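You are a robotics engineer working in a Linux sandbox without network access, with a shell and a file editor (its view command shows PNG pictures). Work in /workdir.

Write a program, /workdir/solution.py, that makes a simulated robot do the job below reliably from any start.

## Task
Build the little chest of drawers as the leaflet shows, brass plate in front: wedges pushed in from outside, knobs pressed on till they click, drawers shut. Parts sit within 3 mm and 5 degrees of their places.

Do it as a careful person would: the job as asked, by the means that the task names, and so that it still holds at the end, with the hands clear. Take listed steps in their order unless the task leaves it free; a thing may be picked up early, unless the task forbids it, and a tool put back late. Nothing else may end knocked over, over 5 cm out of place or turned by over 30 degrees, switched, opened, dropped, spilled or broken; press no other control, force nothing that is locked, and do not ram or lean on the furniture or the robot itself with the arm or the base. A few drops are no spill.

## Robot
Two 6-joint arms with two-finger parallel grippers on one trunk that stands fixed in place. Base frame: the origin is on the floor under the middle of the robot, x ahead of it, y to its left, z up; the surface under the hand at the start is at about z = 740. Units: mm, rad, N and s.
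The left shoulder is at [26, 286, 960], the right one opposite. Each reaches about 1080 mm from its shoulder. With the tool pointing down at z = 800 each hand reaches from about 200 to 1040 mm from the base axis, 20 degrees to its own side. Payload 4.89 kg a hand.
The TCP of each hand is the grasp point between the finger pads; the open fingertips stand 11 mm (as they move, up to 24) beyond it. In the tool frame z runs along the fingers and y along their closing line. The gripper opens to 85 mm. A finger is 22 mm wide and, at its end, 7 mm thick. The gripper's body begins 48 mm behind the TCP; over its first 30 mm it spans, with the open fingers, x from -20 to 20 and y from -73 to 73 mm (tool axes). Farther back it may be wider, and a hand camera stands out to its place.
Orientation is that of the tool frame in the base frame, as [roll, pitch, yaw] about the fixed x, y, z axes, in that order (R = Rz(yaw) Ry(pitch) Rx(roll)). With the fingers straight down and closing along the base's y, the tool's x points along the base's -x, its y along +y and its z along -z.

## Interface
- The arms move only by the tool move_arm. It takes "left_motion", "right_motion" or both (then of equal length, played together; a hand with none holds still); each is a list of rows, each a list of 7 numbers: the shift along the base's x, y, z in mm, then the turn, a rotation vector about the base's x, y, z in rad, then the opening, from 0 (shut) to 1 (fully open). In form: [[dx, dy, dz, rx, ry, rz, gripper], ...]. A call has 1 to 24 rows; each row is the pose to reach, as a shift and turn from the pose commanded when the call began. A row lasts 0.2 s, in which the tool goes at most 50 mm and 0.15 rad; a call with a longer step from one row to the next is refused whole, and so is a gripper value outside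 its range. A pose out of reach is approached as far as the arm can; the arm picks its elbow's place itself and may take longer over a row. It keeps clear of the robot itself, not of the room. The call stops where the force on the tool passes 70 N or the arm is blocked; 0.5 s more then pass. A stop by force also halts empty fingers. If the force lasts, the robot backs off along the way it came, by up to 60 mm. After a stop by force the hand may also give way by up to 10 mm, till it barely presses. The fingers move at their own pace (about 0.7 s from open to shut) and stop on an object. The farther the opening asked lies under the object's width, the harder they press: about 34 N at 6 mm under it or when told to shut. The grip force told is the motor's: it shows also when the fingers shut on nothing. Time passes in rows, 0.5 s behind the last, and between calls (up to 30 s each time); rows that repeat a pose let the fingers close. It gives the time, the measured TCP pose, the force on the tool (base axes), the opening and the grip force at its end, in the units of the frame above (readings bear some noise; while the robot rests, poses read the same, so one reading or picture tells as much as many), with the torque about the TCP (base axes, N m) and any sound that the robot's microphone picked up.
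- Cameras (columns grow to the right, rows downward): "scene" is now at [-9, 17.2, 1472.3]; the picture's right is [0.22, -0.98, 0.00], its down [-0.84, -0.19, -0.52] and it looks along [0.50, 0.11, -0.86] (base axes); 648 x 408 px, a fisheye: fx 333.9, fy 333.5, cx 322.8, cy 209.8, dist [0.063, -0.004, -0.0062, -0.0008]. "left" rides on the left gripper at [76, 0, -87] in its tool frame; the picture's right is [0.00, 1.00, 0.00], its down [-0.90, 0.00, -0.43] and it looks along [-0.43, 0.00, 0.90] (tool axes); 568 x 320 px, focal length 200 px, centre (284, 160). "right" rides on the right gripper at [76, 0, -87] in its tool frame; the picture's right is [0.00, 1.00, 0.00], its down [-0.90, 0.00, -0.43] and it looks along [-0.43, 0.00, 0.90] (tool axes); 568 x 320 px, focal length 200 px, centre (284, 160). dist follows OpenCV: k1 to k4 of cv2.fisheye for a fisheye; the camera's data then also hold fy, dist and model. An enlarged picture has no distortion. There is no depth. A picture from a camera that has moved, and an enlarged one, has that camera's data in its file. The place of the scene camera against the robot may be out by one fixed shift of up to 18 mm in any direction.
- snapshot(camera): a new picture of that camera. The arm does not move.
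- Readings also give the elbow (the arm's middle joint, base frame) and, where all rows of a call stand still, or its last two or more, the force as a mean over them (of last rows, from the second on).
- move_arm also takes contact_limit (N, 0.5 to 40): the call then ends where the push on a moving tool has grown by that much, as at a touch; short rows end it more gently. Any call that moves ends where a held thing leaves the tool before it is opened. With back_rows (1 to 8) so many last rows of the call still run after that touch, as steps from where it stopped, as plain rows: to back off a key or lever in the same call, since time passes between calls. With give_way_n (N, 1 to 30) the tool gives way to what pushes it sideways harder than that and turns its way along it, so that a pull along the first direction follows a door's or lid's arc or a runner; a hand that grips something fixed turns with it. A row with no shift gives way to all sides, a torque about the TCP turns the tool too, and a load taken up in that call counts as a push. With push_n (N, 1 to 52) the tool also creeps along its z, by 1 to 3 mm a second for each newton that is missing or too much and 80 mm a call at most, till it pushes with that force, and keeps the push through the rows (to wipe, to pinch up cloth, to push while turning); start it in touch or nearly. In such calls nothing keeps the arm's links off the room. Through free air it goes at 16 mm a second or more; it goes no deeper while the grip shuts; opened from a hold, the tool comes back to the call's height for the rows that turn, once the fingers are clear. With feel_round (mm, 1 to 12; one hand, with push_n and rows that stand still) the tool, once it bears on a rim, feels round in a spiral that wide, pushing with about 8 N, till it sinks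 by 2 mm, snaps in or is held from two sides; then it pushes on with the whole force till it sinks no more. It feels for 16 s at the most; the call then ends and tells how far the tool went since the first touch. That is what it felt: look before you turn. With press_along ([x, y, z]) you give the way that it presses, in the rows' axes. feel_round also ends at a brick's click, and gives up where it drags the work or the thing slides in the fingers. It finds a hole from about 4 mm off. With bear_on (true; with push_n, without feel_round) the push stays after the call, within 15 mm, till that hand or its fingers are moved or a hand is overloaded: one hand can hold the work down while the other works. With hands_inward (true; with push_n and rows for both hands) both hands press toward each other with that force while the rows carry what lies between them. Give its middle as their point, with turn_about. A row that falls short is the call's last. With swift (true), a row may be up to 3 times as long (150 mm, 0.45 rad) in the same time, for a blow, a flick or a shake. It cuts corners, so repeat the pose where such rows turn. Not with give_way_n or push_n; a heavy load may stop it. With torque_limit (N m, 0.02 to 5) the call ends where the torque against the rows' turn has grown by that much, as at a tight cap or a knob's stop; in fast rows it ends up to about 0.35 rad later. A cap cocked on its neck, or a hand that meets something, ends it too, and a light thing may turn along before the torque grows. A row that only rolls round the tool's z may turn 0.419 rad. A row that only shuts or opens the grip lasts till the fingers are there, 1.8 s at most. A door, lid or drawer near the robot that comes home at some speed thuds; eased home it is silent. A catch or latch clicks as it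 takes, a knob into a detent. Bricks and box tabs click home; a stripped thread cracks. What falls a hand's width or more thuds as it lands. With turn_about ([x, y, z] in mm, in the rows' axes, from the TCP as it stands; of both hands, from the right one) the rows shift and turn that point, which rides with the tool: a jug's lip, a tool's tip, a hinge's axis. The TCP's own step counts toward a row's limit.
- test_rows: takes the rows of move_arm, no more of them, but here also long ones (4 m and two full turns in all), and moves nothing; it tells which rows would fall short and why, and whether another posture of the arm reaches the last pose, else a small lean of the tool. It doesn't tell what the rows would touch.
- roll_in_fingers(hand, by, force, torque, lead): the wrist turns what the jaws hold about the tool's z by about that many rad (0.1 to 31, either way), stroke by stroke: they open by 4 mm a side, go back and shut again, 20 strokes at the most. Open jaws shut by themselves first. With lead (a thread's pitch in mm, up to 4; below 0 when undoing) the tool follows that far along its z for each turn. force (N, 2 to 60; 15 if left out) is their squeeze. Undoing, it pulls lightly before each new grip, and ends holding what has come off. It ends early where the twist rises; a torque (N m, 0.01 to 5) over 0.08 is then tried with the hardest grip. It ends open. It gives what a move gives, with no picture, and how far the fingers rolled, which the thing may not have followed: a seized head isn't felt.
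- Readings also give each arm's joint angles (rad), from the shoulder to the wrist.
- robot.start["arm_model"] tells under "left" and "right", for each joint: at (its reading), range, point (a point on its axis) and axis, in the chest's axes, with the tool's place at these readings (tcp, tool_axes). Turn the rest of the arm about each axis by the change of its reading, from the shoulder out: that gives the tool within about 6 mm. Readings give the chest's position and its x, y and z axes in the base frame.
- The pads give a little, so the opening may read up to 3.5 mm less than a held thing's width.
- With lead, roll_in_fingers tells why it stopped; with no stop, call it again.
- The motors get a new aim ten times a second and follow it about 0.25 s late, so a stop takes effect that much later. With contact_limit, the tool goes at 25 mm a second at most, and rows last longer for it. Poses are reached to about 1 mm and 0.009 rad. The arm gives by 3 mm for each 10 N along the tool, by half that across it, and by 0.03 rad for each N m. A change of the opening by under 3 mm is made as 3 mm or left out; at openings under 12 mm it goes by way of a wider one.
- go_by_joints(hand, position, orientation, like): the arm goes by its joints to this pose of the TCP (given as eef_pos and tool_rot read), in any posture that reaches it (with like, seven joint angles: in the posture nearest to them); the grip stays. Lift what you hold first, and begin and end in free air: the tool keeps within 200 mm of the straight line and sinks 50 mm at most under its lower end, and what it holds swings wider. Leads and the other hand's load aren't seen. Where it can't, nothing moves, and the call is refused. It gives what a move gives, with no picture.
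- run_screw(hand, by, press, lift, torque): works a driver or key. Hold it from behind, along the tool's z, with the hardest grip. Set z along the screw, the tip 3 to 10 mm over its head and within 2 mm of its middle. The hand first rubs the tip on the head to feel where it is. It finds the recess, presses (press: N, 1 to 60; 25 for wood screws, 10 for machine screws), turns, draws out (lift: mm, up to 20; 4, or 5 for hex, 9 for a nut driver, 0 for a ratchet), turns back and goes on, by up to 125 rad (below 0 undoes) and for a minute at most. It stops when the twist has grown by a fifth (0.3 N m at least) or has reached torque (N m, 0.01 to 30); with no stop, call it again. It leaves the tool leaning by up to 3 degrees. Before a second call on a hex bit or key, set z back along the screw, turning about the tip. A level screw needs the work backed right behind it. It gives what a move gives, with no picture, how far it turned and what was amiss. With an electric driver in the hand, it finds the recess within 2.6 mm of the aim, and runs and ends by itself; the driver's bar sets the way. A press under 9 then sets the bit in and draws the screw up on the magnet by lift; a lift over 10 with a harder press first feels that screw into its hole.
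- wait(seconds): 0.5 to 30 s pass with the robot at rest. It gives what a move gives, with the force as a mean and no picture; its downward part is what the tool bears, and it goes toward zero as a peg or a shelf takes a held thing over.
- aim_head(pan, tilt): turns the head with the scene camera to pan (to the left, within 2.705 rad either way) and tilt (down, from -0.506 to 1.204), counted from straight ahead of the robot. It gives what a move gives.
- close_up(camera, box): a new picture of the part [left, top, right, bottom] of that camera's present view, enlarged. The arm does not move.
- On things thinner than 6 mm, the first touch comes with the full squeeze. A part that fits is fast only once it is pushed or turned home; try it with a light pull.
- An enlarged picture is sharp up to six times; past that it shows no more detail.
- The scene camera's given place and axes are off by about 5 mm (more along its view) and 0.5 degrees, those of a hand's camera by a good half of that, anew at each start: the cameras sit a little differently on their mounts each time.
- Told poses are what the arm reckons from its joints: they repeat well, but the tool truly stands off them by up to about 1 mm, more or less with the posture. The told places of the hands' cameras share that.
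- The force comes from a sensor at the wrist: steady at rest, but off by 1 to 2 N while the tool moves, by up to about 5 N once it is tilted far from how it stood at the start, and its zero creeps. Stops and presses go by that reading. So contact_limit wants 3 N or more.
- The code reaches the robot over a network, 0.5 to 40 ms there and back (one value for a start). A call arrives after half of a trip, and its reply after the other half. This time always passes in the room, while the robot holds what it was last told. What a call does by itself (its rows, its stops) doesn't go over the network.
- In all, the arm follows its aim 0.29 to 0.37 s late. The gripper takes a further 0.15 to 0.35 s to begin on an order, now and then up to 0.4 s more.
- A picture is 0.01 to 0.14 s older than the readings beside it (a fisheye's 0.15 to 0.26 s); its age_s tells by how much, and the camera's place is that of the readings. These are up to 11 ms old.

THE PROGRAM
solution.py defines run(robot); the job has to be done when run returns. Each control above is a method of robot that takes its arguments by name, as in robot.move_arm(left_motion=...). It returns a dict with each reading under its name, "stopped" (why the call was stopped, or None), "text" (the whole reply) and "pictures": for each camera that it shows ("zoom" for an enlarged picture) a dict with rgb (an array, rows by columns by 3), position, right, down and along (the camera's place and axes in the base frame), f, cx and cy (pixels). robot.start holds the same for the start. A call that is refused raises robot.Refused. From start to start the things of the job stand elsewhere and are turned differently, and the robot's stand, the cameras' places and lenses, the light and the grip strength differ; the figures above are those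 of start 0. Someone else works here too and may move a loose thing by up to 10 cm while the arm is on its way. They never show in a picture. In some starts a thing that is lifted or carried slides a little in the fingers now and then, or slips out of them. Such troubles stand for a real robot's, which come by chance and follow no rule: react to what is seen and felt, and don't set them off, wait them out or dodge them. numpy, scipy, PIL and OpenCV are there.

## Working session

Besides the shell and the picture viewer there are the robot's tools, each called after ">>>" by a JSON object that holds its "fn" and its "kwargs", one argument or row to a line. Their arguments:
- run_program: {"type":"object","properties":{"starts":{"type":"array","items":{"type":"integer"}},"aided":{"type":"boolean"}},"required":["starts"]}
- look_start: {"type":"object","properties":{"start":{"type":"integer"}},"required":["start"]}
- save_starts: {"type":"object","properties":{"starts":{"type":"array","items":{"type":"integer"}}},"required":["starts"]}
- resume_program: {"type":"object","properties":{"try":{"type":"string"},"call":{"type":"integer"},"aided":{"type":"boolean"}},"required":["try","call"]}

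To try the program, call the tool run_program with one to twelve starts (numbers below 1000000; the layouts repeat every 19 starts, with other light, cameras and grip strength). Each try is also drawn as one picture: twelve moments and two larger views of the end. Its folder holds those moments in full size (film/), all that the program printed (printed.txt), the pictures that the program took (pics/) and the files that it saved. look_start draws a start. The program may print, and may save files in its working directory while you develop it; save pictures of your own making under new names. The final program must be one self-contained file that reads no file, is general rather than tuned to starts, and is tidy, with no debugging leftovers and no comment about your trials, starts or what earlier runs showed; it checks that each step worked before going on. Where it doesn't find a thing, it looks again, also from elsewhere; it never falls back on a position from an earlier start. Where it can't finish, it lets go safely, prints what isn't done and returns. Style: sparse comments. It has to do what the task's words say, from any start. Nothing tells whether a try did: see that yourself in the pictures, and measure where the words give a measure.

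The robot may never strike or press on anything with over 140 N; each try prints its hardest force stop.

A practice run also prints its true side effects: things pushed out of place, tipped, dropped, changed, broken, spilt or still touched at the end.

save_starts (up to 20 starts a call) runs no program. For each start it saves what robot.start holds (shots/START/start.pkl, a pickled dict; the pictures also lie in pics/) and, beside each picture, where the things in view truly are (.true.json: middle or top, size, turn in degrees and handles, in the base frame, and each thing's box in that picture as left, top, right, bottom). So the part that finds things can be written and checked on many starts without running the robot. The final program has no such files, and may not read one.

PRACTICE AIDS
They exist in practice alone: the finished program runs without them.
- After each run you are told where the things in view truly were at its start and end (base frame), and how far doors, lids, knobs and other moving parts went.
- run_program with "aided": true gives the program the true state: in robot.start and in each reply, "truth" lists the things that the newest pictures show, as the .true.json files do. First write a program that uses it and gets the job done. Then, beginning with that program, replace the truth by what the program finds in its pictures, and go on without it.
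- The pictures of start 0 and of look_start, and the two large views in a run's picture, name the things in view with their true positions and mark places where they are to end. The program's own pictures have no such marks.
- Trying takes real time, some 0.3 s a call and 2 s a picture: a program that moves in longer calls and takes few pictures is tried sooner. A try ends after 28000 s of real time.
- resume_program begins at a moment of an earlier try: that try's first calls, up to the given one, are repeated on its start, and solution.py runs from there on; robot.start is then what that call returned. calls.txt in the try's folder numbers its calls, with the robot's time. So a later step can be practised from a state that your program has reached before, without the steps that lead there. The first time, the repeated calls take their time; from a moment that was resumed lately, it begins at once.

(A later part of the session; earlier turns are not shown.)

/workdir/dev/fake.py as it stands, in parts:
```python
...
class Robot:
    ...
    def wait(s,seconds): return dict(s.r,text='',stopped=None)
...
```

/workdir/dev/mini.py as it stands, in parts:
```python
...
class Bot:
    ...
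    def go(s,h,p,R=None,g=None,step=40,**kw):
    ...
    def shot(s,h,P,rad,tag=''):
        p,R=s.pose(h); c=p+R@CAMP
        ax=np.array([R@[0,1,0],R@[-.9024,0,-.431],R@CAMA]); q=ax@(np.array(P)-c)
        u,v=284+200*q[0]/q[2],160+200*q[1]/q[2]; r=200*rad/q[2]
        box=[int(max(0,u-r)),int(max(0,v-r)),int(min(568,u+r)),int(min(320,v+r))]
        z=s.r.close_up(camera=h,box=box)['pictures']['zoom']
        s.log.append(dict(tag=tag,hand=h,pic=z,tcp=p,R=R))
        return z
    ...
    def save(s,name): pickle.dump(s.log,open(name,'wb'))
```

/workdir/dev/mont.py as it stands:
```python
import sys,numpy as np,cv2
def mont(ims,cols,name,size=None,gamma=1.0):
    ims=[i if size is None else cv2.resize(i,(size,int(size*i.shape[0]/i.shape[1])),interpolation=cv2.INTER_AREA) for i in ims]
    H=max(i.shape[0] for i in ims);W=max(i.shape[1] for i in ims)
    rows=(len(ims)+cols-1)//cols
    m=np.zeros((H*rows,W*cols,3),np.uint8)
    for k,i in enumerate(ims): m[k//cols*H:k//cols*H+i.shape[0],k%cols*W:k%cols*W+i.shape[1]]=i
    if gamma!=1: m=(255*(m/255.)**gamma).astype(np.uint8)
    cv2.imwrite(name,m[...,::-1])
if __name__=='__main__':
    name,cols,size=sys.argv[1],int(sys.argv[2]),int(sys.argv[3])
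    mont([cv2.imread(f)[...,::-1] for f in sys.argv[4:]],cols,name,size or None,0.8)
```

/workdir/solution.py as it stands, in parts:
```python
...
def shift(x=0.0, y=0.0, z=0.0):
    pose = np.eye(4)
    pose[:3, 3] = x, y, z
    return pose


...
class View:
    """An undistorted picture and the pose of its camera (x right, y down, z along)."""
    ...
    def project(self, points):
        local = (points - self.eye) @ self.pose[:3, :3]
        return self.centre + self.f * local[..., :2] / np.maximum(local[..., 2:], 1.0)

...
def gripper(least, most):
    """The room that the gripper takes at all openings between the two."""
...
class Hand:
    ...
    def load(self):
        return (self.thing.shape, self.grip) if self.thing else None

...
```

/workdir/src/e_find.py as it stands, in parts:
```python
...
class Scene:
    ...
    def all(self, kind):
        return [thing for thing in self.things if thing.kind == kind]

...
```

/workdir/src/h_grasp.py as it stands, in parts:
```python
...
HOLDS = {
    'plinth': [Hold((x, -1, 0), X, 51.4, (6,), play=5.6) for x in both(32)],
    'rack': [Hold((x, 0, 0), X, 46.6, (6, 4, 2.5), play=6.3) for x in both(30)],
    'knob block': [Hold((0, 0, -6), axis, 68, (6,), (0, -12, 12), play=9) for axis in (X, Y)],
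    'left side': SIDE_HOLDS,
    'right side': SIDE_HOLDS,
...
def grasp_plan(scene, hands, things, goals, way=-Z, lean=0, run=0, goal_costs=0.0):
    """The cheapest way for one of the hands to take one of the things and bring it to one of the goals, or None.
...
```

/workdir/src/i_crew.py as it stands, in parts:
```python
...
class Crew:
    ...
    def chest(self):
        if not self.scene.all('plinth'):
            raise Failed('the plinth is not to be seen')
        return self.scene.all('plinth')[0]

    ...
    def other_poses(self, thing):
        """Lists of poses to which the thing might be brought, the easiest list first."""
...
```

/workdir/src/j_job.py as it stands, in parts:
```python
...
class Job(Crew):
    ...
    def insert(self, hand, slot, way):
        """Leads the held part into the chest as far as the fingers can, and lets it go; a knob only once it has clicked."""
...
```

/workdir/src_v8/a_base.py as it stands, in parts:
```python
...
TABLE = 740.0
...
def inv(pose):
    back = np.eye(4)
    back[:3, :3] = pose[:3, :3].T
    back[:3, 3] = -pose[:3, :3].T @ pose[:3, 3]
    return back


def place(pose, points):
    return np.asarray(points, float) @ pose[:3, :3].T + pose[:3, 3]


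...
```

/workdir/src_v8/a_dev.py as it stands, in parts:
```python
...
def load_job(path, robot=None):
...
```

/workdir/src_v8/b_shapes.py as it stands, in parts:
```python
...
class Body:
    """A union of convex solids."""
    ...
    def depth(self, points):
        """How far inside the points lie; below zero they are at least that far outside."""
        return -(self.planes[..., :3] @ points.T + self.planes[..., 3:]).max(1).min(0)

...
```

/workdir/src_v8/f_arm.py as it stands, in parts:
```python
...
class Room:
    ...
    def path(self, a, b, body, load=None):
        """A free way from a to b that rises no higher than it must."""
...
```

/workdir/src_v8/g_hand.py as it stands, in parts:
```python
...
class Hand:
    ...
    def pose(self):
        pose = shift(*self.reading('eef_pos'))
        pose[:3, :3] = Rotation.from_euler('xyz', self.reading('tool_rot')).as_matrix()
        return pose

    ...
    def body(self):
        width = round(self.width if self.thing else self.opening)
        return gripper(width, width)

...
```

```bash
cd /workdir; R=runs/032_start259999; ls $R $R/film; sed -n 262,272p $R/calls.txt | cut -c1-400; python3 dev/mont.py pics/m.png 2 800 $R/seen/0266_inspect_wedge.jpg $R/seen/0277_overview.jpg $R/seen/0285_inspect_wedge.jpg $R/seen/0280_inspect_wedge.jpg; cat dev/lib.py; cat src/a_dev.py
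```

```text
runs/032_start259999:
calls.txt
film
film.png
log.txt
pics
printed.txt
seen
solution.py
state118.pkl
state145.pkl
state182.pkl
state212.pkl
state261.pkl
state280.pkl
state299.pkl
state321.pkl
state339.pkl
state361.pkl
state382.pkl
state404.pkl
state65.pkl
state92.pkl

runs/032_start259999/film:
00_0s.png
01_33s.png
02_70s.png
03_96s.png
04_138s.png
05_173s.png
06_244s.png
07_309s.png
08_428s.png
09_546s.png
10_723s.png
11_780s.png
262 463.1 s move_arm
263 464.5 s move_arm
264 468.4 s move_arm
265 469.6 s wait
266 469.6 s close_up
267 470.7 s move_arm
268 472.6 s move_arm
269 474.4 s move_arm
270 479.1 s move_arm
271 481.2 s move_arm
272 482.2 s aim_head
import glob,os
_here=os.path.dirname(os.path.abspath(__file__))
for _f in sorted(glob.glob(_here+'/../src/*.py')): exec(compile(open(_f).read(),_f,'exec'))
LOG='/dev/stdout'
import pickle,sys,time
from mont import mont
def overlay(view,items,scale=2,gamma=.75,others=()):
    im=cv2.resize((255*(view.rgb/255.)**gamma).astype(np.uint8),None,fx=scale,fy=scale,interpolation=cv2.INTER_CUBIC)
    for k,(shape,pose) in enumerate(items):
        px,_,_=visible_edges(view,shape,pose,[o for j,o in enumerate(items) if j!=k]+list(others))
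        col=[(0,255,255),(255,255,0),(255,0,255),(0,255,0),(60,60,255)][k%5]
        for u,v in px: cv2.circle(im,(int((u*scale-.5)*16),int((v*scale-.5)*16)),12,col,-1,cv2.LINE_AA,4)
    return im
np.set_printoptions(precision=2,suppress=True,linewidth=160)
import json
from PIL import Image
def load_pic(path):
    d=json.load(open(path+'.json')); d['rgb']=np.array(Image.open(path+'.png').convert('RGB'))
    return d
def pic_of(run,call):
    ups=[int(l.split()[0]) for l in open(f'/workdir/runs/{run}/calls.txt') if l.split()[-1]=='close_up']
    files=sorted(glob.glob(f'/workdir/runs/{run}/pics/*_zoom.png'),key=lambda f:int(os.path.basename(f).split('_')[0]))
    return load_pic(files[ups.index(call)][:-4])


import pickle, time, os, sys, re, traceback
NOTES = True
RESUME = None
LOG = 'log.txt'
CALLS = [0]
np.set_printoptions(precision=2, suppress=True, linewidth=200)
T0 = time.time()


def note(*words):
    if NOTES:
        with open(LOG, 'a') as file:
            print(*[round(float(w), 2) if isinstance(w, (float, np.floating)) else w for w in words], file=file, flush=True)


def count_call():
    CALLS[0] += 1


def heard(reply):
    for line in reply['text'].split('\n'):
        if re.search('sound|heard|click|thud|crack', line):
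            note('  HEARD', CALLS[0], line[:150])
    if reply['stopped'] and 'as much as was asked' not in reply['stopped']:
        note('  STOPPED', CALLS[0], reply['stopped'][:200])


def truly(reply, name):
    things = reply.get('truth') or []
    things = things['things'] if isinstance(things, dict) else things
    base = [t for t in things if t['name'] == 'chest plinth']
    if base and name == 'close_up':
        back = inv(shift(*base[0]['centre']) @ turn(Z, base[0]['yaw']) @ shift(z=9))
        note('      TRUE', base[0]['centre'], base[0]['yaw'], *[f"{t['name'].replace('chest ', '')[:6]}{place(back, t['centre']).round(1).tolist()}" for t in things
                              if t is not base[0] and np.linalg.norm(place(back, t['centre'])[:2]) < 110])


def trace(job, trouble):
    where = ' < '.join(f'{f.name}:{f.lineno}' for f in reversed(traceback.extract_tb(trouble.__traceback__)[1:]))
    note('SETBACK at call', CALLS[0], type(trouble).__name__, trouble, '|', where)


def show(name, view, items):
    os.makedirs('seen', exist_ok=True)
    scale = 2 if view.size[0] < 700 else 1
    im = cv2.resize((255 * (view.rgb / 255.) ** .75).astype(np.uint8), None, fx=scale, fy=scale, interpolation=cv2.INTER_CUBIC)
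    for k, (shape, pose) in enumerate(items):
        if view.shows(place(pose, shape.corners), border=-100).any():
            px = visible_edges(view, shape, pose, [o for j, o in enumerate(items) if j != k])[0]
            for u, v in px:
                cv2.circle(im, (int((u * scale - .5) * 16), int((v * scale - .5) * 16)), 12, [(0, 255, 255), (255, 255, 0), (255, 0, 255), (0, 255, 0)][k % 4], -1, cv2.LINE_AA, 4)
    with open(f"seen/{CALLS[0]:04d}_{name.replace(' ', '_')}.pkl", 'wb') as file:
        pickle.dump((view.pose, [pose for _, pose in items]), file)
    cv2.putText(im, f'{CALLS[0]} {name}', (8, 30), 0, 1, (255, 255, 255), 2)
    cv2.imwrite(f"seen/{CALLS[0]:04d}_{name.replace(' ', '_')}.jpg", im[..., ::-1], [1, 80])


class Saver(pickle.Pickler):
    def persistent_id(self, obj):
        if obj is self.robot:
            return 'robot',
        if isinstance(obj, Group):
            return 'chest',
        if isinstance(obj, Shape):
            return 'shape', [k for k in SHAPES if SHAPES[k] is obj][0]
        if isinstance(obj, Hold):
            return 'hold', *[(k, v.index(obj)) for k, v in HOLDS.items() if obj in v][0]
        if isinstance(obj, Colours):
            return 'none',
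        if isinstance(obj, np.ndarray) and obj.dtype == np.float32 and obj.size > 1e5:
            return 'none',
        if isinstance(obj, type) and globals().get(obj.__name__) is obj:
            return 'class', obj.__name__


class Loader(pickle.Unpickler):
    def persistent_load(self, key):
        return {'robot': lambda: self.robot, 'chest': lambda: None, 'shape': lambda k: SHAPES[k], 'none': lambda: None,
                'hold': lambda k, i: HOLDS[k][i], 'class': lambda k: globals()[k]}[key[0]](*key[1:])


def checkpoint(job):
    note(f'== call {CALLS[0]} clock {job.link.readings["clock"]} real {time.time() - T0:.0f} cpu {time.process_time():.0f}:', job.steps[0][0])
    job.link.readings = {key: value for key, value in job.link.readings.items() if key not in ('pictures', 'truth')}
    with open(f'state{CALLS[0]}.pkl', 'wb') as file:
        saver = Saver(file)
        saver.robot = job.link.robot
        saver.dump((vars(job), CALLS[0]))


def load_job(path, robot=None):
    loader = Loader(open(path, 'rb'))
    loader.robot = robot
    job = Job.__new__(Job)
    state, CALLS[0] = loader.load()
    vars(job).update(state)
    job.steps = PLACES[len(PLACES) - len(job.steps):]
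    if len(job.scene.built) > 1:
        job.scene.chest_shape = job.chest.shape = Group(job.scene.built)
    view = job.head.view
    view.colours = Colours(view, table_tint(view.rgb))
    return job
```

View /workdir/pics/m.png

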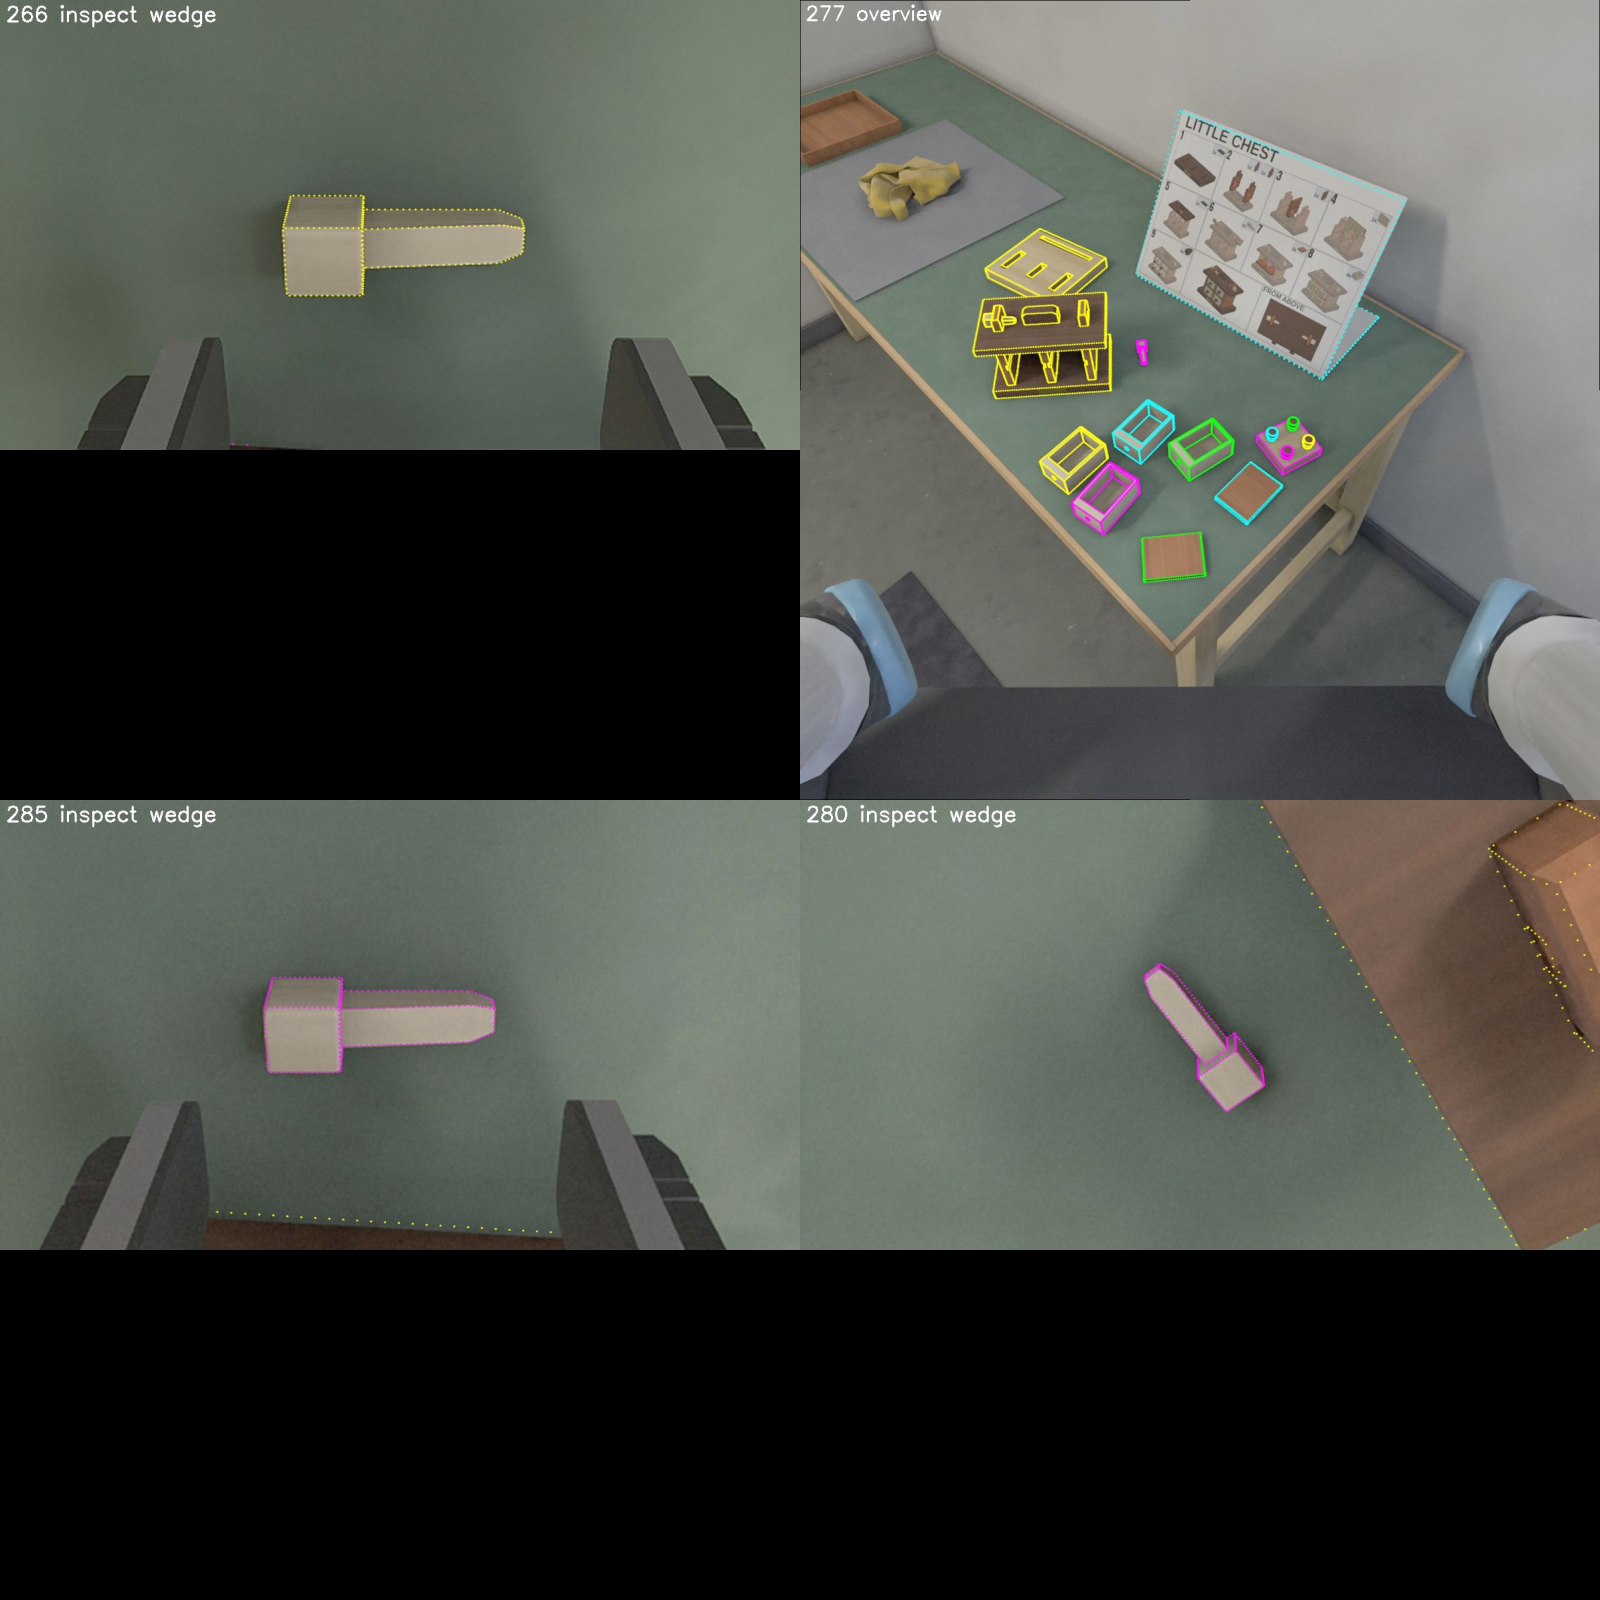

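```bash
cd /workdir; cat > /tmp/t.py <<'EOF'
import sys; sys.path.insert(0,'dev')
exec(open('dev/lib.py').read().replace('__file__',"'/workdir/dev/lib.py'"))
job=load_job('runs/032_start259999/state261.pkl')
w=job.scene.all('wedge')[0]
print(w.pose, inv(job.chest.pose)@w.pose)
for hand in job.hands:
    for h in job.hands: h.mishaps['wedge']=0 if h is hand else 5
    poses=job.other_poses(w)[0]
    plan=grasp_plan(job.scene,job.hands,[w],poses)
    tool=w.pose@plan.alike@plan.grip
    print(hand.name, plan.hand.name, HOLDS['wedge'].index(plan.hold), plan.cost); print(inv(job.chest.pose)@tool)
    pts=place(inv(tool)@job.chest.pose, job.chest.shape.cloud)
    for i,s in enumerate(plan.hold.body.solids):
        d=Body([s]).depth(pts); k=d.argmax(); print(i,d.max().round(1),pts[k], place(inv(job.chest.pose)@tool,pts[k]))
    print('lowest',place(tool,plan.hold.body.corners)[:,2].min()-TABLE)
EOF
timeout 300 python3 /tmp/t.py; cat src/b_shapes.py | sed -n 1,138p
```

```text
[[ -0.99   0.17  -0.   700.41]
 [ -0.17  -0.99   0.    79.31]
 [  0.     0.     1.   740.01]
 [  0.     0.     0.     1.  ]] [[  0.08   1.    -0.   146.59]
 [ -1.     0.08  -0.    17.08]
 [ -0.     0.     1.   -17.81]
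 [  0.     0.     0.     1.  ]]
left left 1 1.3966293926911806
[[  1.     0.08   0.   146.58]
 [  0.08  -1.     0.    17.05]
 [  0.    -0.    -1.     7.03]
 [  0.     0.     0.     1.  ]]
0 -27.3 [-47.28 -42.96 -83.93] [96. 56. 91.]
1 -7.8 [-50.22  -6.2  -85.67] [96.   19.12 92.69]
2 -82.3 [-47.28 -42.96 -83.93] [96. 56. 91.]
3 -42.3 [-53.3  -18.28  19.87] [ 92.    31.04 -12.84]
4 -42.3 [-53.3  -18.28  19.87] [ 92.    31.04 -12.84]
5 -40.4 [-50.51 -16.76 -74.97] [94.87 29.64 82.  ]
6 -40.3 [-51.3  -43.17  10.06] [92. 56. -3.]
7 -40.3 [-51.3  -43.17  10.06] [92. 56. -3.]
8 -40.4 [-49.05 -43.09 -74.93] [94.22 56.   82.  ]
lowest 3.4291199835037105
right right 1 1.3366444633954908
[[  1.     0.08   0.   146.58]
 [  0.08  -1.     0.    17.05]
 [  0.    -0.    -1.     7.03]
 [  0.     0.     0.     1.  ]]
0 -27.3 [-47.28 -42.96 -83.93] [96. 56. 91.]
1 -7.8 [-50.22  -6.2  -85.67] [96.   19.12 92.69]
2 -82.3 [-47.28 -42.96 -83.93] [96. 56. 91.]
3 -42.3 [-53.3  -18.28  19.87] [ 92.    31.04 -12.84]
4 -42.3 [-53.3  -18.28  19.87] [ 92.    31.04 -12.84]
5 -40.4 [-50.51 -16.76 -74.97] [94.87 29.64 82.  ]
6 -40.3 [-51.3  -43.17  10.06] [92. 56. -3.]
7 -40.3 [-51.3  -43.17  10.06] [92. 56. -3.]
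8 -40.4 [-49.05 -43.09 -74.93] [94.22 56.   82.  ]
lowest 3.4291199835037105

# ---------------------------------------------------------------- shapes

def box(x, y, z):
    return np.array(list(itertools.product(x, y, z)), float)


def both(half):
    return -half, half


def hull(*corners):
    return np.vstack(corners)


def ring(radius, z, count=16):
    angles = np.arange(count) * 2 * np.pi / count
    return np.c_[radius * np.cos(angles), radius * np.sin(angles), np.full(count, z)]


def cut(size, *holes):
    """A box less some boxes, as a list of boxes."""
    pieces = [np.array(size, float)]
    for hole in np.array(holes, float):
        kept = []
        for piece in pieces:
            if (hole[:, 0] >= piece[:, 1]).any() or (hole[:, 1] <= piece[:, 0]).any():
                kept.append(piece)
                continue
            for axis, end in itertools.product((2, 1, 0), (0, 1)):
                if piece[axis, 0] < hole[axis, end] < piece[axis, 1]:
                    slab = piece.copy()
                    slab[axis, 1 - end] = piece[axis, end] = hole[axis, end]
                    kept.append(slab)
        pieces = kept
    return [box(*piece) for piece in pieces]


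class Body:
    """A union of convex solids."""

    def __init__(self, solids):
        self._measure(solids)
        planes = [np.unique(ConvexHull(solid).equations.round(6), axis=0) for solid in solids]
        most = max(map(len, planes))
        self.planes = np.array([p[np.arange(most) % len(p)] for p in planes])
        self.pieces = [(own, solid.min(0)[:, None], solid.max(0)[:, None]) for own, solid in zip(planes, solids)]

    def _measure(self, solids):
        self.solids = solids
        self.corners = np.vstack(solids)
        self.middle = (self.corners.min(0) + self.corners.max(0)) / 2
        self.radius = np.linalg.norm(self.corners - self.middle, axis=1).max()

    def depth(self, points):
        """How far inside the points lie; below zero they are at least that far outside."""
        return -(self.planes[..., :3] @ points.T + self.planes[..., 3:]).max(1).min(0)

    def gap_to(self, points, enough):
        """How near the points (one a column) come, told up to the gap that is enough."""
        for planes, low, high in self.pieces:
            near = points[:, ((points > low - enough) & (points < high + enough)).all(0)]
            if near.size:
                enough = min(enough, (planes[:, :3] @ near + planes[:, 3:]).max(0).min())
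            if enough < 0:
                break
        return enough

    def hides(self, points, eye, margin=-0.005):
        """Which of the points the body, grown by the margin, hides from the eye."""
        hidden = np.linalg.norm(np.cross(unit(points - eye), self.middle - eye), axis=1) < self.radius + 2 * abs(margin)
        start = self.planes[..., :3] @ points[hidden].T + self.planes[..., 3:] - margin
        rate = self.planes[..., :3] @ (eye - points[hidden]).T
        rate[np.abs(rate) < 1e-9] = 1e-9
        crossing = -start / rate
        enter = np.where(rate < 0, crossing, 0).max(1)
        leave = np.where(rate > 0, crossing, 1).min(1)
        hidden[hidden] = (np.maximum(enter, 0) < np.minimum(leave, 1)).any(0)
        return hidden


class Shape(Body):
    """A body with points sampled along its edges and over its faces."""

    def __init__(self, solids, spacing=2.0):
        super().__init__(solids)
        hulls = [ConvexHull(solid) for solid in solids]
        self._sample_edges(hulls, spacing)
        self._sample_faces(hulls, 2.5 * spacing)
        self.cloud = np.vstack([self.points[::2], self.skin])

    def _sample_edges(self, hulls, spacing):
        found = []
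        for h in hulls:
            for face, others in enumerate(h.neighbors):
                for other in others[others > face]:
                    n1, n2 = h.equations[[face, other], :3]
                    if n1 @ n2 < 0.9999:
                        a, b = h.points[np.intersect1d(h.simplices[face], h.simplices[other])]
                        count = max(1, round(1.4 * (np.linalg.norm(b - a) / spacing) ** 0.8))
                        found += [(a + (b - a) * (i + 0.5) / count, unit(b - a), n1, n2) for i in range(count)]
        points, along, n1, n2 = np.array(found).transpose(1, 0, 2)
        angles = (np.arange(24) + 0.5) * np.pi / 12
        around = np.cos(angles)[:, None, None] * n1 + np.sin(angles)[:, None, None] * np.cross(along, n1)
        filled = np.mean([self.depth(points + 0.05 * side + 0.01 * along) > -1e-4 for side in around], axis=0)
        keep = np.flatnonzero((np.abs(filled - 0.5) > 0.02) & (filled < 0.98))
        keep = keep[np.unique(points[keep].round(1), axis=0, return_index=True)[1]]
        self.points, self.along, self.n1, self.n2 = points[keep], along[keep], n1[keep], n2[keep]
        self.soft = np.abs(filled[keep] - 0.5) < 0.1

    def _sample_faces(self, hulls, spacing):
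        triangles = np.vstack([h.points[h.simplices] for h in hulls])
        normals = np.vstack([h.equations[:, :3] for h in hulls])
        areas = np.linalg.norm(np.cross(*(triangles[:, 1:] - triangles[:, :1]).transpose(1, 0, 2)), axis=1) / 2
        random = np.random.default_rng(0)
        chosen = random.choice(len(areas), int(areas.sum() / spacing ** 2) + 20, p=areas / areas.sum())
        points = np.einsum('nk,nkd->nd', random.dirichlet(np.ones(3), len(chosen)), triangles[chosen])
        self.skin = points[self.depth(points + 0.1 * normals[chosen]) < 0]


class Group(Body):
    """Several shapes at fixed poses to each other."""

    def __init__(self, members):
        self._measure([place(pose, solid) for shape, pose in members for solid in shape.solids])
        self.members = [(shape, inv(pose)) for shape, pose in members]
        for name in ('points', 'skin', 'cloud'):
            setattr(self, name, np.vstack([place(pose, getattr(shape, name)) for shape, pose in members]))
        for name in ('along', 'n1', 'n2'):
            setattr(self, name, np.vstack([getattr(shape, name) @ pose[:3, :3].T for shape, pose in members]))
        self.soft = np.concatenate([shape.soft for shape, _ in members])
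        self.cloud = self.cloud[np.unique(self.cloud // 3, axis=0, return_index=True)[1]]

    def hides(self, points, eye, margin=-0.005):
        hidden = np.zeros(len(points), bool)
        for shape, back in self.members:
            hidden[~hidden] = shape.hides(place(back, points[~hidden]), place(back, eye), margin)
        return hidden
```

```bash
cd /workdir; R=runs/032_start259999; python3 dev/mont.py pics/m.png 2 900 $R/film/08_428s.png $R/film/09_546s.png $R/film/10_723s.png $R/film/07_309s.png; python3 -c "
from PIL import Image; print(Image.open('$R/film/08_428s.png').size)"; ls $R/pics | head; ls dev
```

```text
(640, 400)
000_left.json
000_left.png
000_right.json
000_right.png
000_scene.json
000_scene.png
006_zoom.json
006_zoom.png
007_zoom.json
007_zoom.png
build.py
cases.py
fake.py
fake2.py
fake3.py
lg.sh
lib.py
lint.py
mini.py
mont.py
off_left0.pkl
off_right0.pkl
ortho.py
overview.py
overviews.py
plan.py
replay.py
rerun.py
rerun2.py
sub.py
t1.py
t10.py
t11.py
t12.py
t13.py
t14.py
t15.py
t16.py
t17.py
t18.py
t19.py
t2.py
t20.py
t21.py
t22.py
t23.py
t24.py
t25.py
t26.py
t27.py
t28.py
t29.py
t3.py
t30.py
t31.py
t32.py
t33.py
t34.py
t35.py
t36.py
t37.py
t38.py
t39.py
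t4.py
t40.py
t41.py
t42.py
t5.py
t6.py
t7.py
t8.py
t9.py
truth.py
```

View /workdir/pics/m.png

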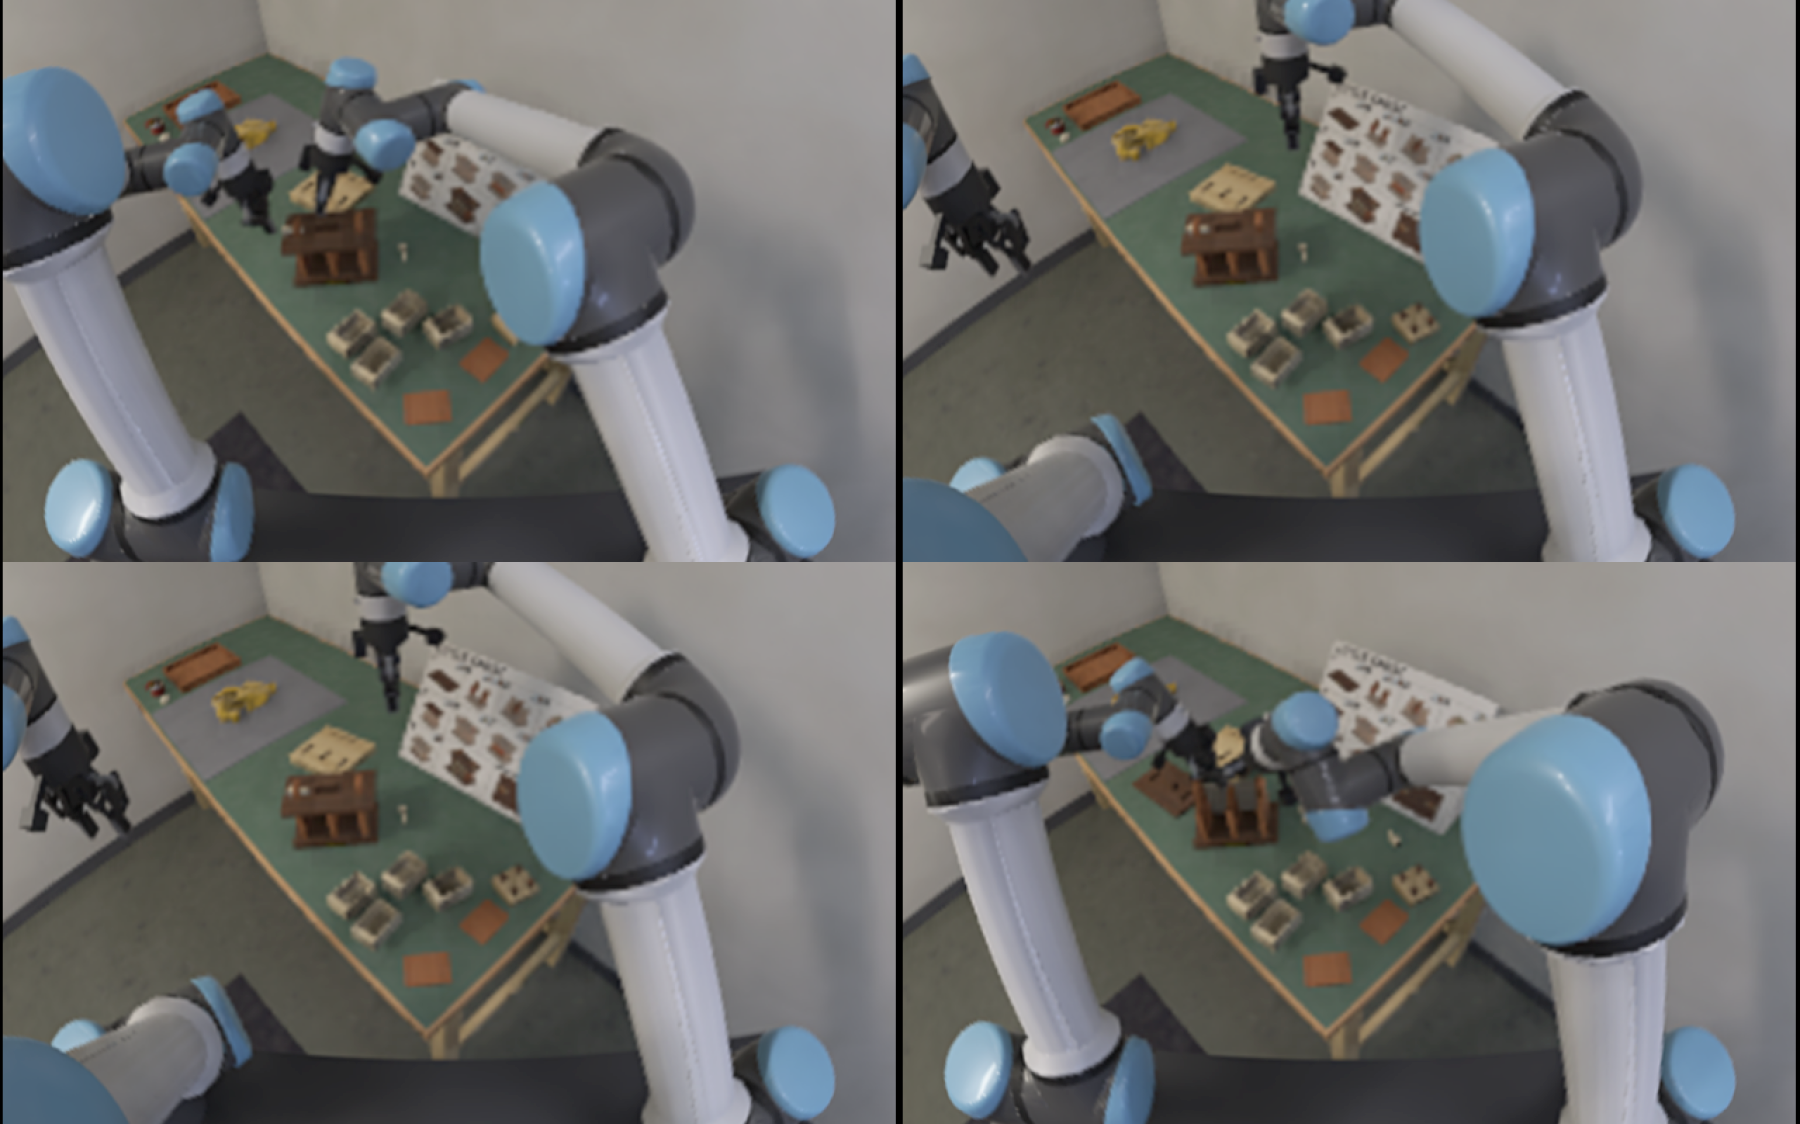

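```bash
cd /workdir; cat dev/mini.py; cat dev/build.py; sed -n 1,75p src/d_vision.py
```

```text
import numpy as np, pickle, time
from scipy.spatial.transform import Rotation as Rot
def Rz(a): return Rot.from_euler('z',a).as_matrix()
def Ry(a): return Rot.from_euler('y',a).as_matrix()
def Rx(a): return Rot.from_euler('x',a).as_matrix()
DOWN=np.diag([-1.,1,-1])
def tool(heading,tilt=0.):
    return Rz(np.radians(heading))@Ry(-np.radians(tilt))@DOWN
CAMP=np.array([76,0,-87.]); CAMA=np.array([-.431,0,.9024])
class Bot:
    def __init__(s,robot):
        s.r=robot; s.last=robot.start; s.grip={'left':1.,'right':1.}; s.log=[]
    def pose(s,h):
        return np.array(s.last[h+'_eef_pos'],float),Rot.from_euler('xyz',s.last[h+'_tool_rot']).as_matrix()
    def go(s,h,p,R=None,g=None,step=40,**kw):
        p0,R0=s.pose(h); R=R0 if R is None else R
        if g is not None: s.grip[h]=g
        d=np.array(p,float)-p0; w=Rot.from_matrix(R@R0.T).as_rotvec()
        n=int(max(np.linalg.norm(d)/step,np.linalg.norm(w)/.13))+1
        done=0
        while done<n:
            k=min(24,n-done)
            rows=[[*(d*i/n),*(w*i/n),s.grip[h]] for i in range(1,k+1)]
            s.last=s.r.move_arm(**{h+'_motion':[[float(x) for x in r] for r in rows]},**kw); done+=k
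            if s.last['stopped']: print('STOP',s.last['stopped']); break
        e=np.linalg.norm(s.pose(h)[0]-p)
        if e>3: print('short',h,p,e,s.last['text'][-300:])
        return s.last
    def shot(s,h,P,rad,tag=''):
        p,R=s.pose(h); c=p+R@CAMP
        ax=np.array([R@[0,1,0],R@[-.9024,0,-.431],R@CAMA]); q=ax@(np.array(P)-c)
        u,v=284+200*q[0]/q[2],160+200*q[1]/q[2]; r=200*rad/q[2]
        box=[int(max(0,u-r)),int(max(0,v-r)),int(min(568,u+r)),int(min(320,v+r))]
        z=s.r.close_up(camera=h,box=box)['pictures']['zoom']
        s.log.append(dict(tag=tag,hand=h,pic=z,tcp=p,R=R))
        return z
    def view(s,h,P,heading,tilt,dist,rad,tag='',up=12):
        R=tool(heading,tilt); d=R@(Ry(np.radians(-up))@CAMA)
        p=np.array(P)-dist*d-R@CAMP
        p0,_=s.pose(h); zt=max(p0[2],p[2],930)
        s.go(h,[p0[0],p0[1],zt]); s.go(h,[p[0],p[1],zt],R); s.go(h,p,R); s.last=s.r.wait(seconds=.5)
        return s.shot(h,P,rad,tag)
    def save(s,name): pickle.dump(s.log,open(name,'wb'))
import glob,sys,re
files=sorted(glob.glob('/workdir/src/*.py'))
final=sys.argv[1:]==['final']
text=''.join(open(f).read() for f in files if not (final and f.endswith('a_dev.py')))
if final:
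    text=re.sub(r'^ *(for k in views: )?(note|show|heard|truly|count_call|checkpoint|trace)\(.*\n','',text,flags=re.M)
elif len(sys.argv)>1:
    text=text.replace('    Job(robot).build()',f"    load_job('/workdir/runs/{sys.argv[1]}/state{sys.argv[2]}.pkl', robot).build()")
open('/workdir/solution.py','w').write(text)
compile(text,'solution.py','exec')

# ---------------------------------------------------------------- seeing

class View:
    """An undistorted picture and the pose of its camera (x right, y down, z along)."""

    def __init__(self, picture, correction=np.eye(4)):
        self.rgb = np.asarray(picture['rgb'])
        self.f, self.centre = picture['f'], np.array([picture['cx'], picture['cy']])
        self.size = np.array(self.rgb.shape[1::-1])
        self.told = camera_pose(picture)
        self.pose = self.told @ correction
        self.tone = cv2.GaussianBlur(self.rgb.astype(np.float32), (0, 0), 0.7)
        self.blockers = []

    @property
    def eye(self):
        return self.pose[:3, 3]

    def project(self, points):
        local = (points - self.eye) @ self.pose[:3, :3]
        return self.centre + self.f * local[..., :2] / np.maximum(local[..., 2:], 1.0)

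    def rays(self, pixels):
        flat = (np.asarray(pixels, float) - self.centre) / self.f
        return np.concatenate([flat, np.ones_like(flat[..., :1])], -1) @ self.pose[:3, :3].T

    def on_plane(self, pixels, height):
        rays = self.rays(pixels)
        return self.eye + rays * (height - self.eye[2]) / np.minimum(rays[..., 2:], -1e-3)

    def pixel_size(self, point):
        return max((point - self.eye) @ self.pose[:3, 2], 30.0) / self.f

    def shows(self, points, others=(), border=3):
        pixels = self.project(points)
        seen = ((pixels > border) & (pixels < self.size - border)).all(1)
        for shape, pose, margin in [(*other, -0.005) for other in others] + self.blockers:
            if seen.any():
                back = inv(pose)
                seen[seen] = ~shape.hides(place(back, points[seen]), place(back, self.eye), margin)
        return seen

    def sample(self, image, pixels):
        where = (pixels - 0.5).astype(np.float32)
        return cv2.remap(image, where[..., 0], where[..., 1], cv2.INTER_LINEAR, borderMode=cv2.BORDER_REPLICATE)


def camera_pose(picture):
    pose = shift(*picture['position'])
    pose[:3, :3] = Rotation.from_matrix(np.array([picture[k] for k in ('right', 'down', 'along')]).T).as_matrix()
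    return pose


def visible_edges(view, shape, pose, others=()):
    """Edge points in sight: their pixels, their normals in the picture, and how a step of the pose shifts them."""
    eye = place(inv(pose), view.eye)
    sight = unit(eye - shape.points)
    outline = (sight * shape.n1).sum(1) * (sight * shape.n2).sum(1) < 0
    keep = np.flatnonzero((outline | ~shape.soft) & (np.abs((sight * shape.along).sum(1)) < 0.97))
    keep = keep[view.shows(place(pose, shape.points[keep]), [(shape, pose), *others])]
    points = place(pose, shape.points[keep])
    pixels = view.project(points)
    along = unit(view.project(points + 0.1 * shape.along[keep] @ pose[:3, :3].T) - pixels)
    normals, local = along[:, ::-1] * [1, -1], (points - view.eye) @ view.pose[:3, :3]
    slope = (np.c_[normals, -(normals * local[:, :2]).sum(1) / local[:, 2]] * view.f / local[:, 2:]) @ view.pose[:3, :3].T
    return pixels, normals, np.c_[slope, np.cross(points - pose[:3, 3], slope)]


def edge_slopes(view, shape, pose, others):
    """How the edge points that the view would show shift with the shape's pose, turns counted at its radius."""
    return visible_edges(view, shape, pose, others)[2] / np.repeat([1, shape.radius], 3)


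def doubt_left(slopes):
```

```bash
cd /workdir; cat dev/mini.py > solution.py; cat >> solution.py <<'EOF'

def run(robot):
    b=Bot(robot)
    b.go('right',[520,-140,1000],tool(0))
    b.go('left',[520,160,1151],tool(0))
    b.go('left',[520,70,1151],tool(-90,62))
    for heading,g in ((0,.6),(45,.6),(90,.6),(-45,.6)):
        b.go('right',[520,-140,1000],tool(heading),g); b.last=robot.wait(seconds=.6)
        z=b.shot('left',[520,-140,1090],150,str(heading)); b.log[-1]['other']=b.pose('right')
    b.save('grip.pkl')
EOF
```

```text
(no output)
```

>>> {"fn": "run_program", "kwargs": {
  "starts": [0],
  "aided": true
}}

```text
start 0: the program ran to its end; ended at 22 s after 15 calls; force stops 0; side effects: none; picture: runs/033_start0/film.png
truly, at the start (base frame, mm): chest plinth middle [412.0, 33.0, 749.0], turned -99.0 degrees; left chest side middle [449.0, 305.0, 813.0], turned -83.0 degrees; right chest side middle [463.0, 186.0, 813.0], turned -83.0 degrees; chest partition middle [456.0, 245.0, 796.0], turned -83.0 degrees; chest backboard middle [537.0, 255.0, 789.0], turned -83.0 degrees; chest shelf middle [310.0, -328.0, 744.0], turned 169.0 degrees; chest shelf middle [464.0, -313.0, 744.0], turned -83.0 degrees; chest cover board middle [311.0, 260.0, 757.0], turned -89.0 degrees; tusk wedge middle [525.0, -20.0, 747.0], turned 161.0 degrees; tusk wedge middle [600.0, -97.0, 747.0], turned 114.0 degrees; small drawer middle [262.0, 7.0, 758.0], turned -69.0 degrees; small drawer middle [291.0, -164.0, 758.0], turned -120.0 degrees; small drawer middle [411.0, -118.0, 758.0], turned -104.0 degrees; small drawer middle [419.0, -222.0, 758.0], turned -96.0 degrees; drawer knob middle [636.0, -233.0, 763.0], turned -69.0 degrees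; drawer knob middle [672.0, -219.0, 763.0], turned -69.0 degrees
truly, at the end (base frame, mm): chest plinth middle [412.0, 33.0, 749.0], turned -99.0 degrees; left chest side middle [449.0, 305.0, 813.0], turned -83.0 degrees; right chest side middle [463.0, 186.0, 813.0], turned -83.0 degrees; chest partition middle [456.0, 245.0, 796.0], turned -83.0 degrees; chest backboard middle [537.0, 255.0, 789.0], turned -83.0 degrees; chest shelf middle [310.0, -328.0, 744.0], turned 169.0 degrees; chest shelf middle [464.0, -313.0, 744.0], turned -83.0 degrees; chest cover board middle [311.0, 260.0, 757.0], turned -89.0 degrees; tusk wedge middle [525.0, -20.0, 747.0], turned 161.0 degrees; tusk wedge middle [600.0, -97.0, 747.0], turned 114.0 degrees; small drawer middle [262.0, 7.0, 758.0], turned -69.0 degrees; small drawer middle [291.0, -164.0, 758.0], turned -120.0 degrees; small drawer middle [411.0, -118.0, 758.0], turned -104.0 degrees; small drawer middle [419.0, -222.0, 758.0], turned -96.0 degrees; drawer knob middle [636.0, -233.0, 763.0], turned -69.0 degrees; drawer knob middle [672.0, -219.0, 763.0], turned -69.0 degrees
```

```bash
cd /workdir; cp final_027.py solution.py; cat runs/033_start0/printed.txt; cat > /tmp/t.py <<'EOF'
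import sys; sys.path.insert(0,'dev')
exec(open('dev/lib.py').read().replace('__file__',"'/workdir/dev/lib.py'"))
log=pickle.load(open('runs/033_start0/grip.pkl','rb'))
ims=[]
for e in log:
    v=View(e['pic']); p,R=e['other']; T=shift(*p); T[:3,:3]=R
    s=900/v.size[1]
    im=cv2.resize((255*(v.rgb/255.)**.55).astype(np.uint8),None,fx=s,fy=s,interpolation=cv2.INTER_CUBIC)
    for k,sol in enumerate(gripper(51,51).solids[:3]):
        px=v.project(place(T,sol))*s; h=cv2.convexHull(px.astype(np.int32))
        cv2.polylines(im,[h],True,[(255,255,0),(0,255,255),(255,0,255)][k],1,cv2.LINE_AA)
    if e['tag']=='0':
        for x in range(-80,121,20):
            for z in range(-160,21,20):
                u,w=v.project(place(T,[x,0,z]))*s; cv2.circle(im,(int(u),int(w)),2,(255,0,0) if x else (0,255,0),-1)
    cv2.imwrite(f"/tmp/g{len(ims)}.png",im[...,::-1]); ims.append(im)
    print(v.size, place(inv(T),v.eye))
EOF
timeout 300 python3 /tmp/t.py; python3 dev/mont.py pics/m.png 2 900 /tmp/g0.png /tmp/g1.png /tmp/g2.png /tmp/g3.png
```

```text
[568 320] [   0.71  320.77 -124.01]
[568 320] [-228.82  225.05 -124.63]
[568 320] [-320.89    1.94 -124.4 ]
[568 320] [ 224.44  228.9  -123.88]
```

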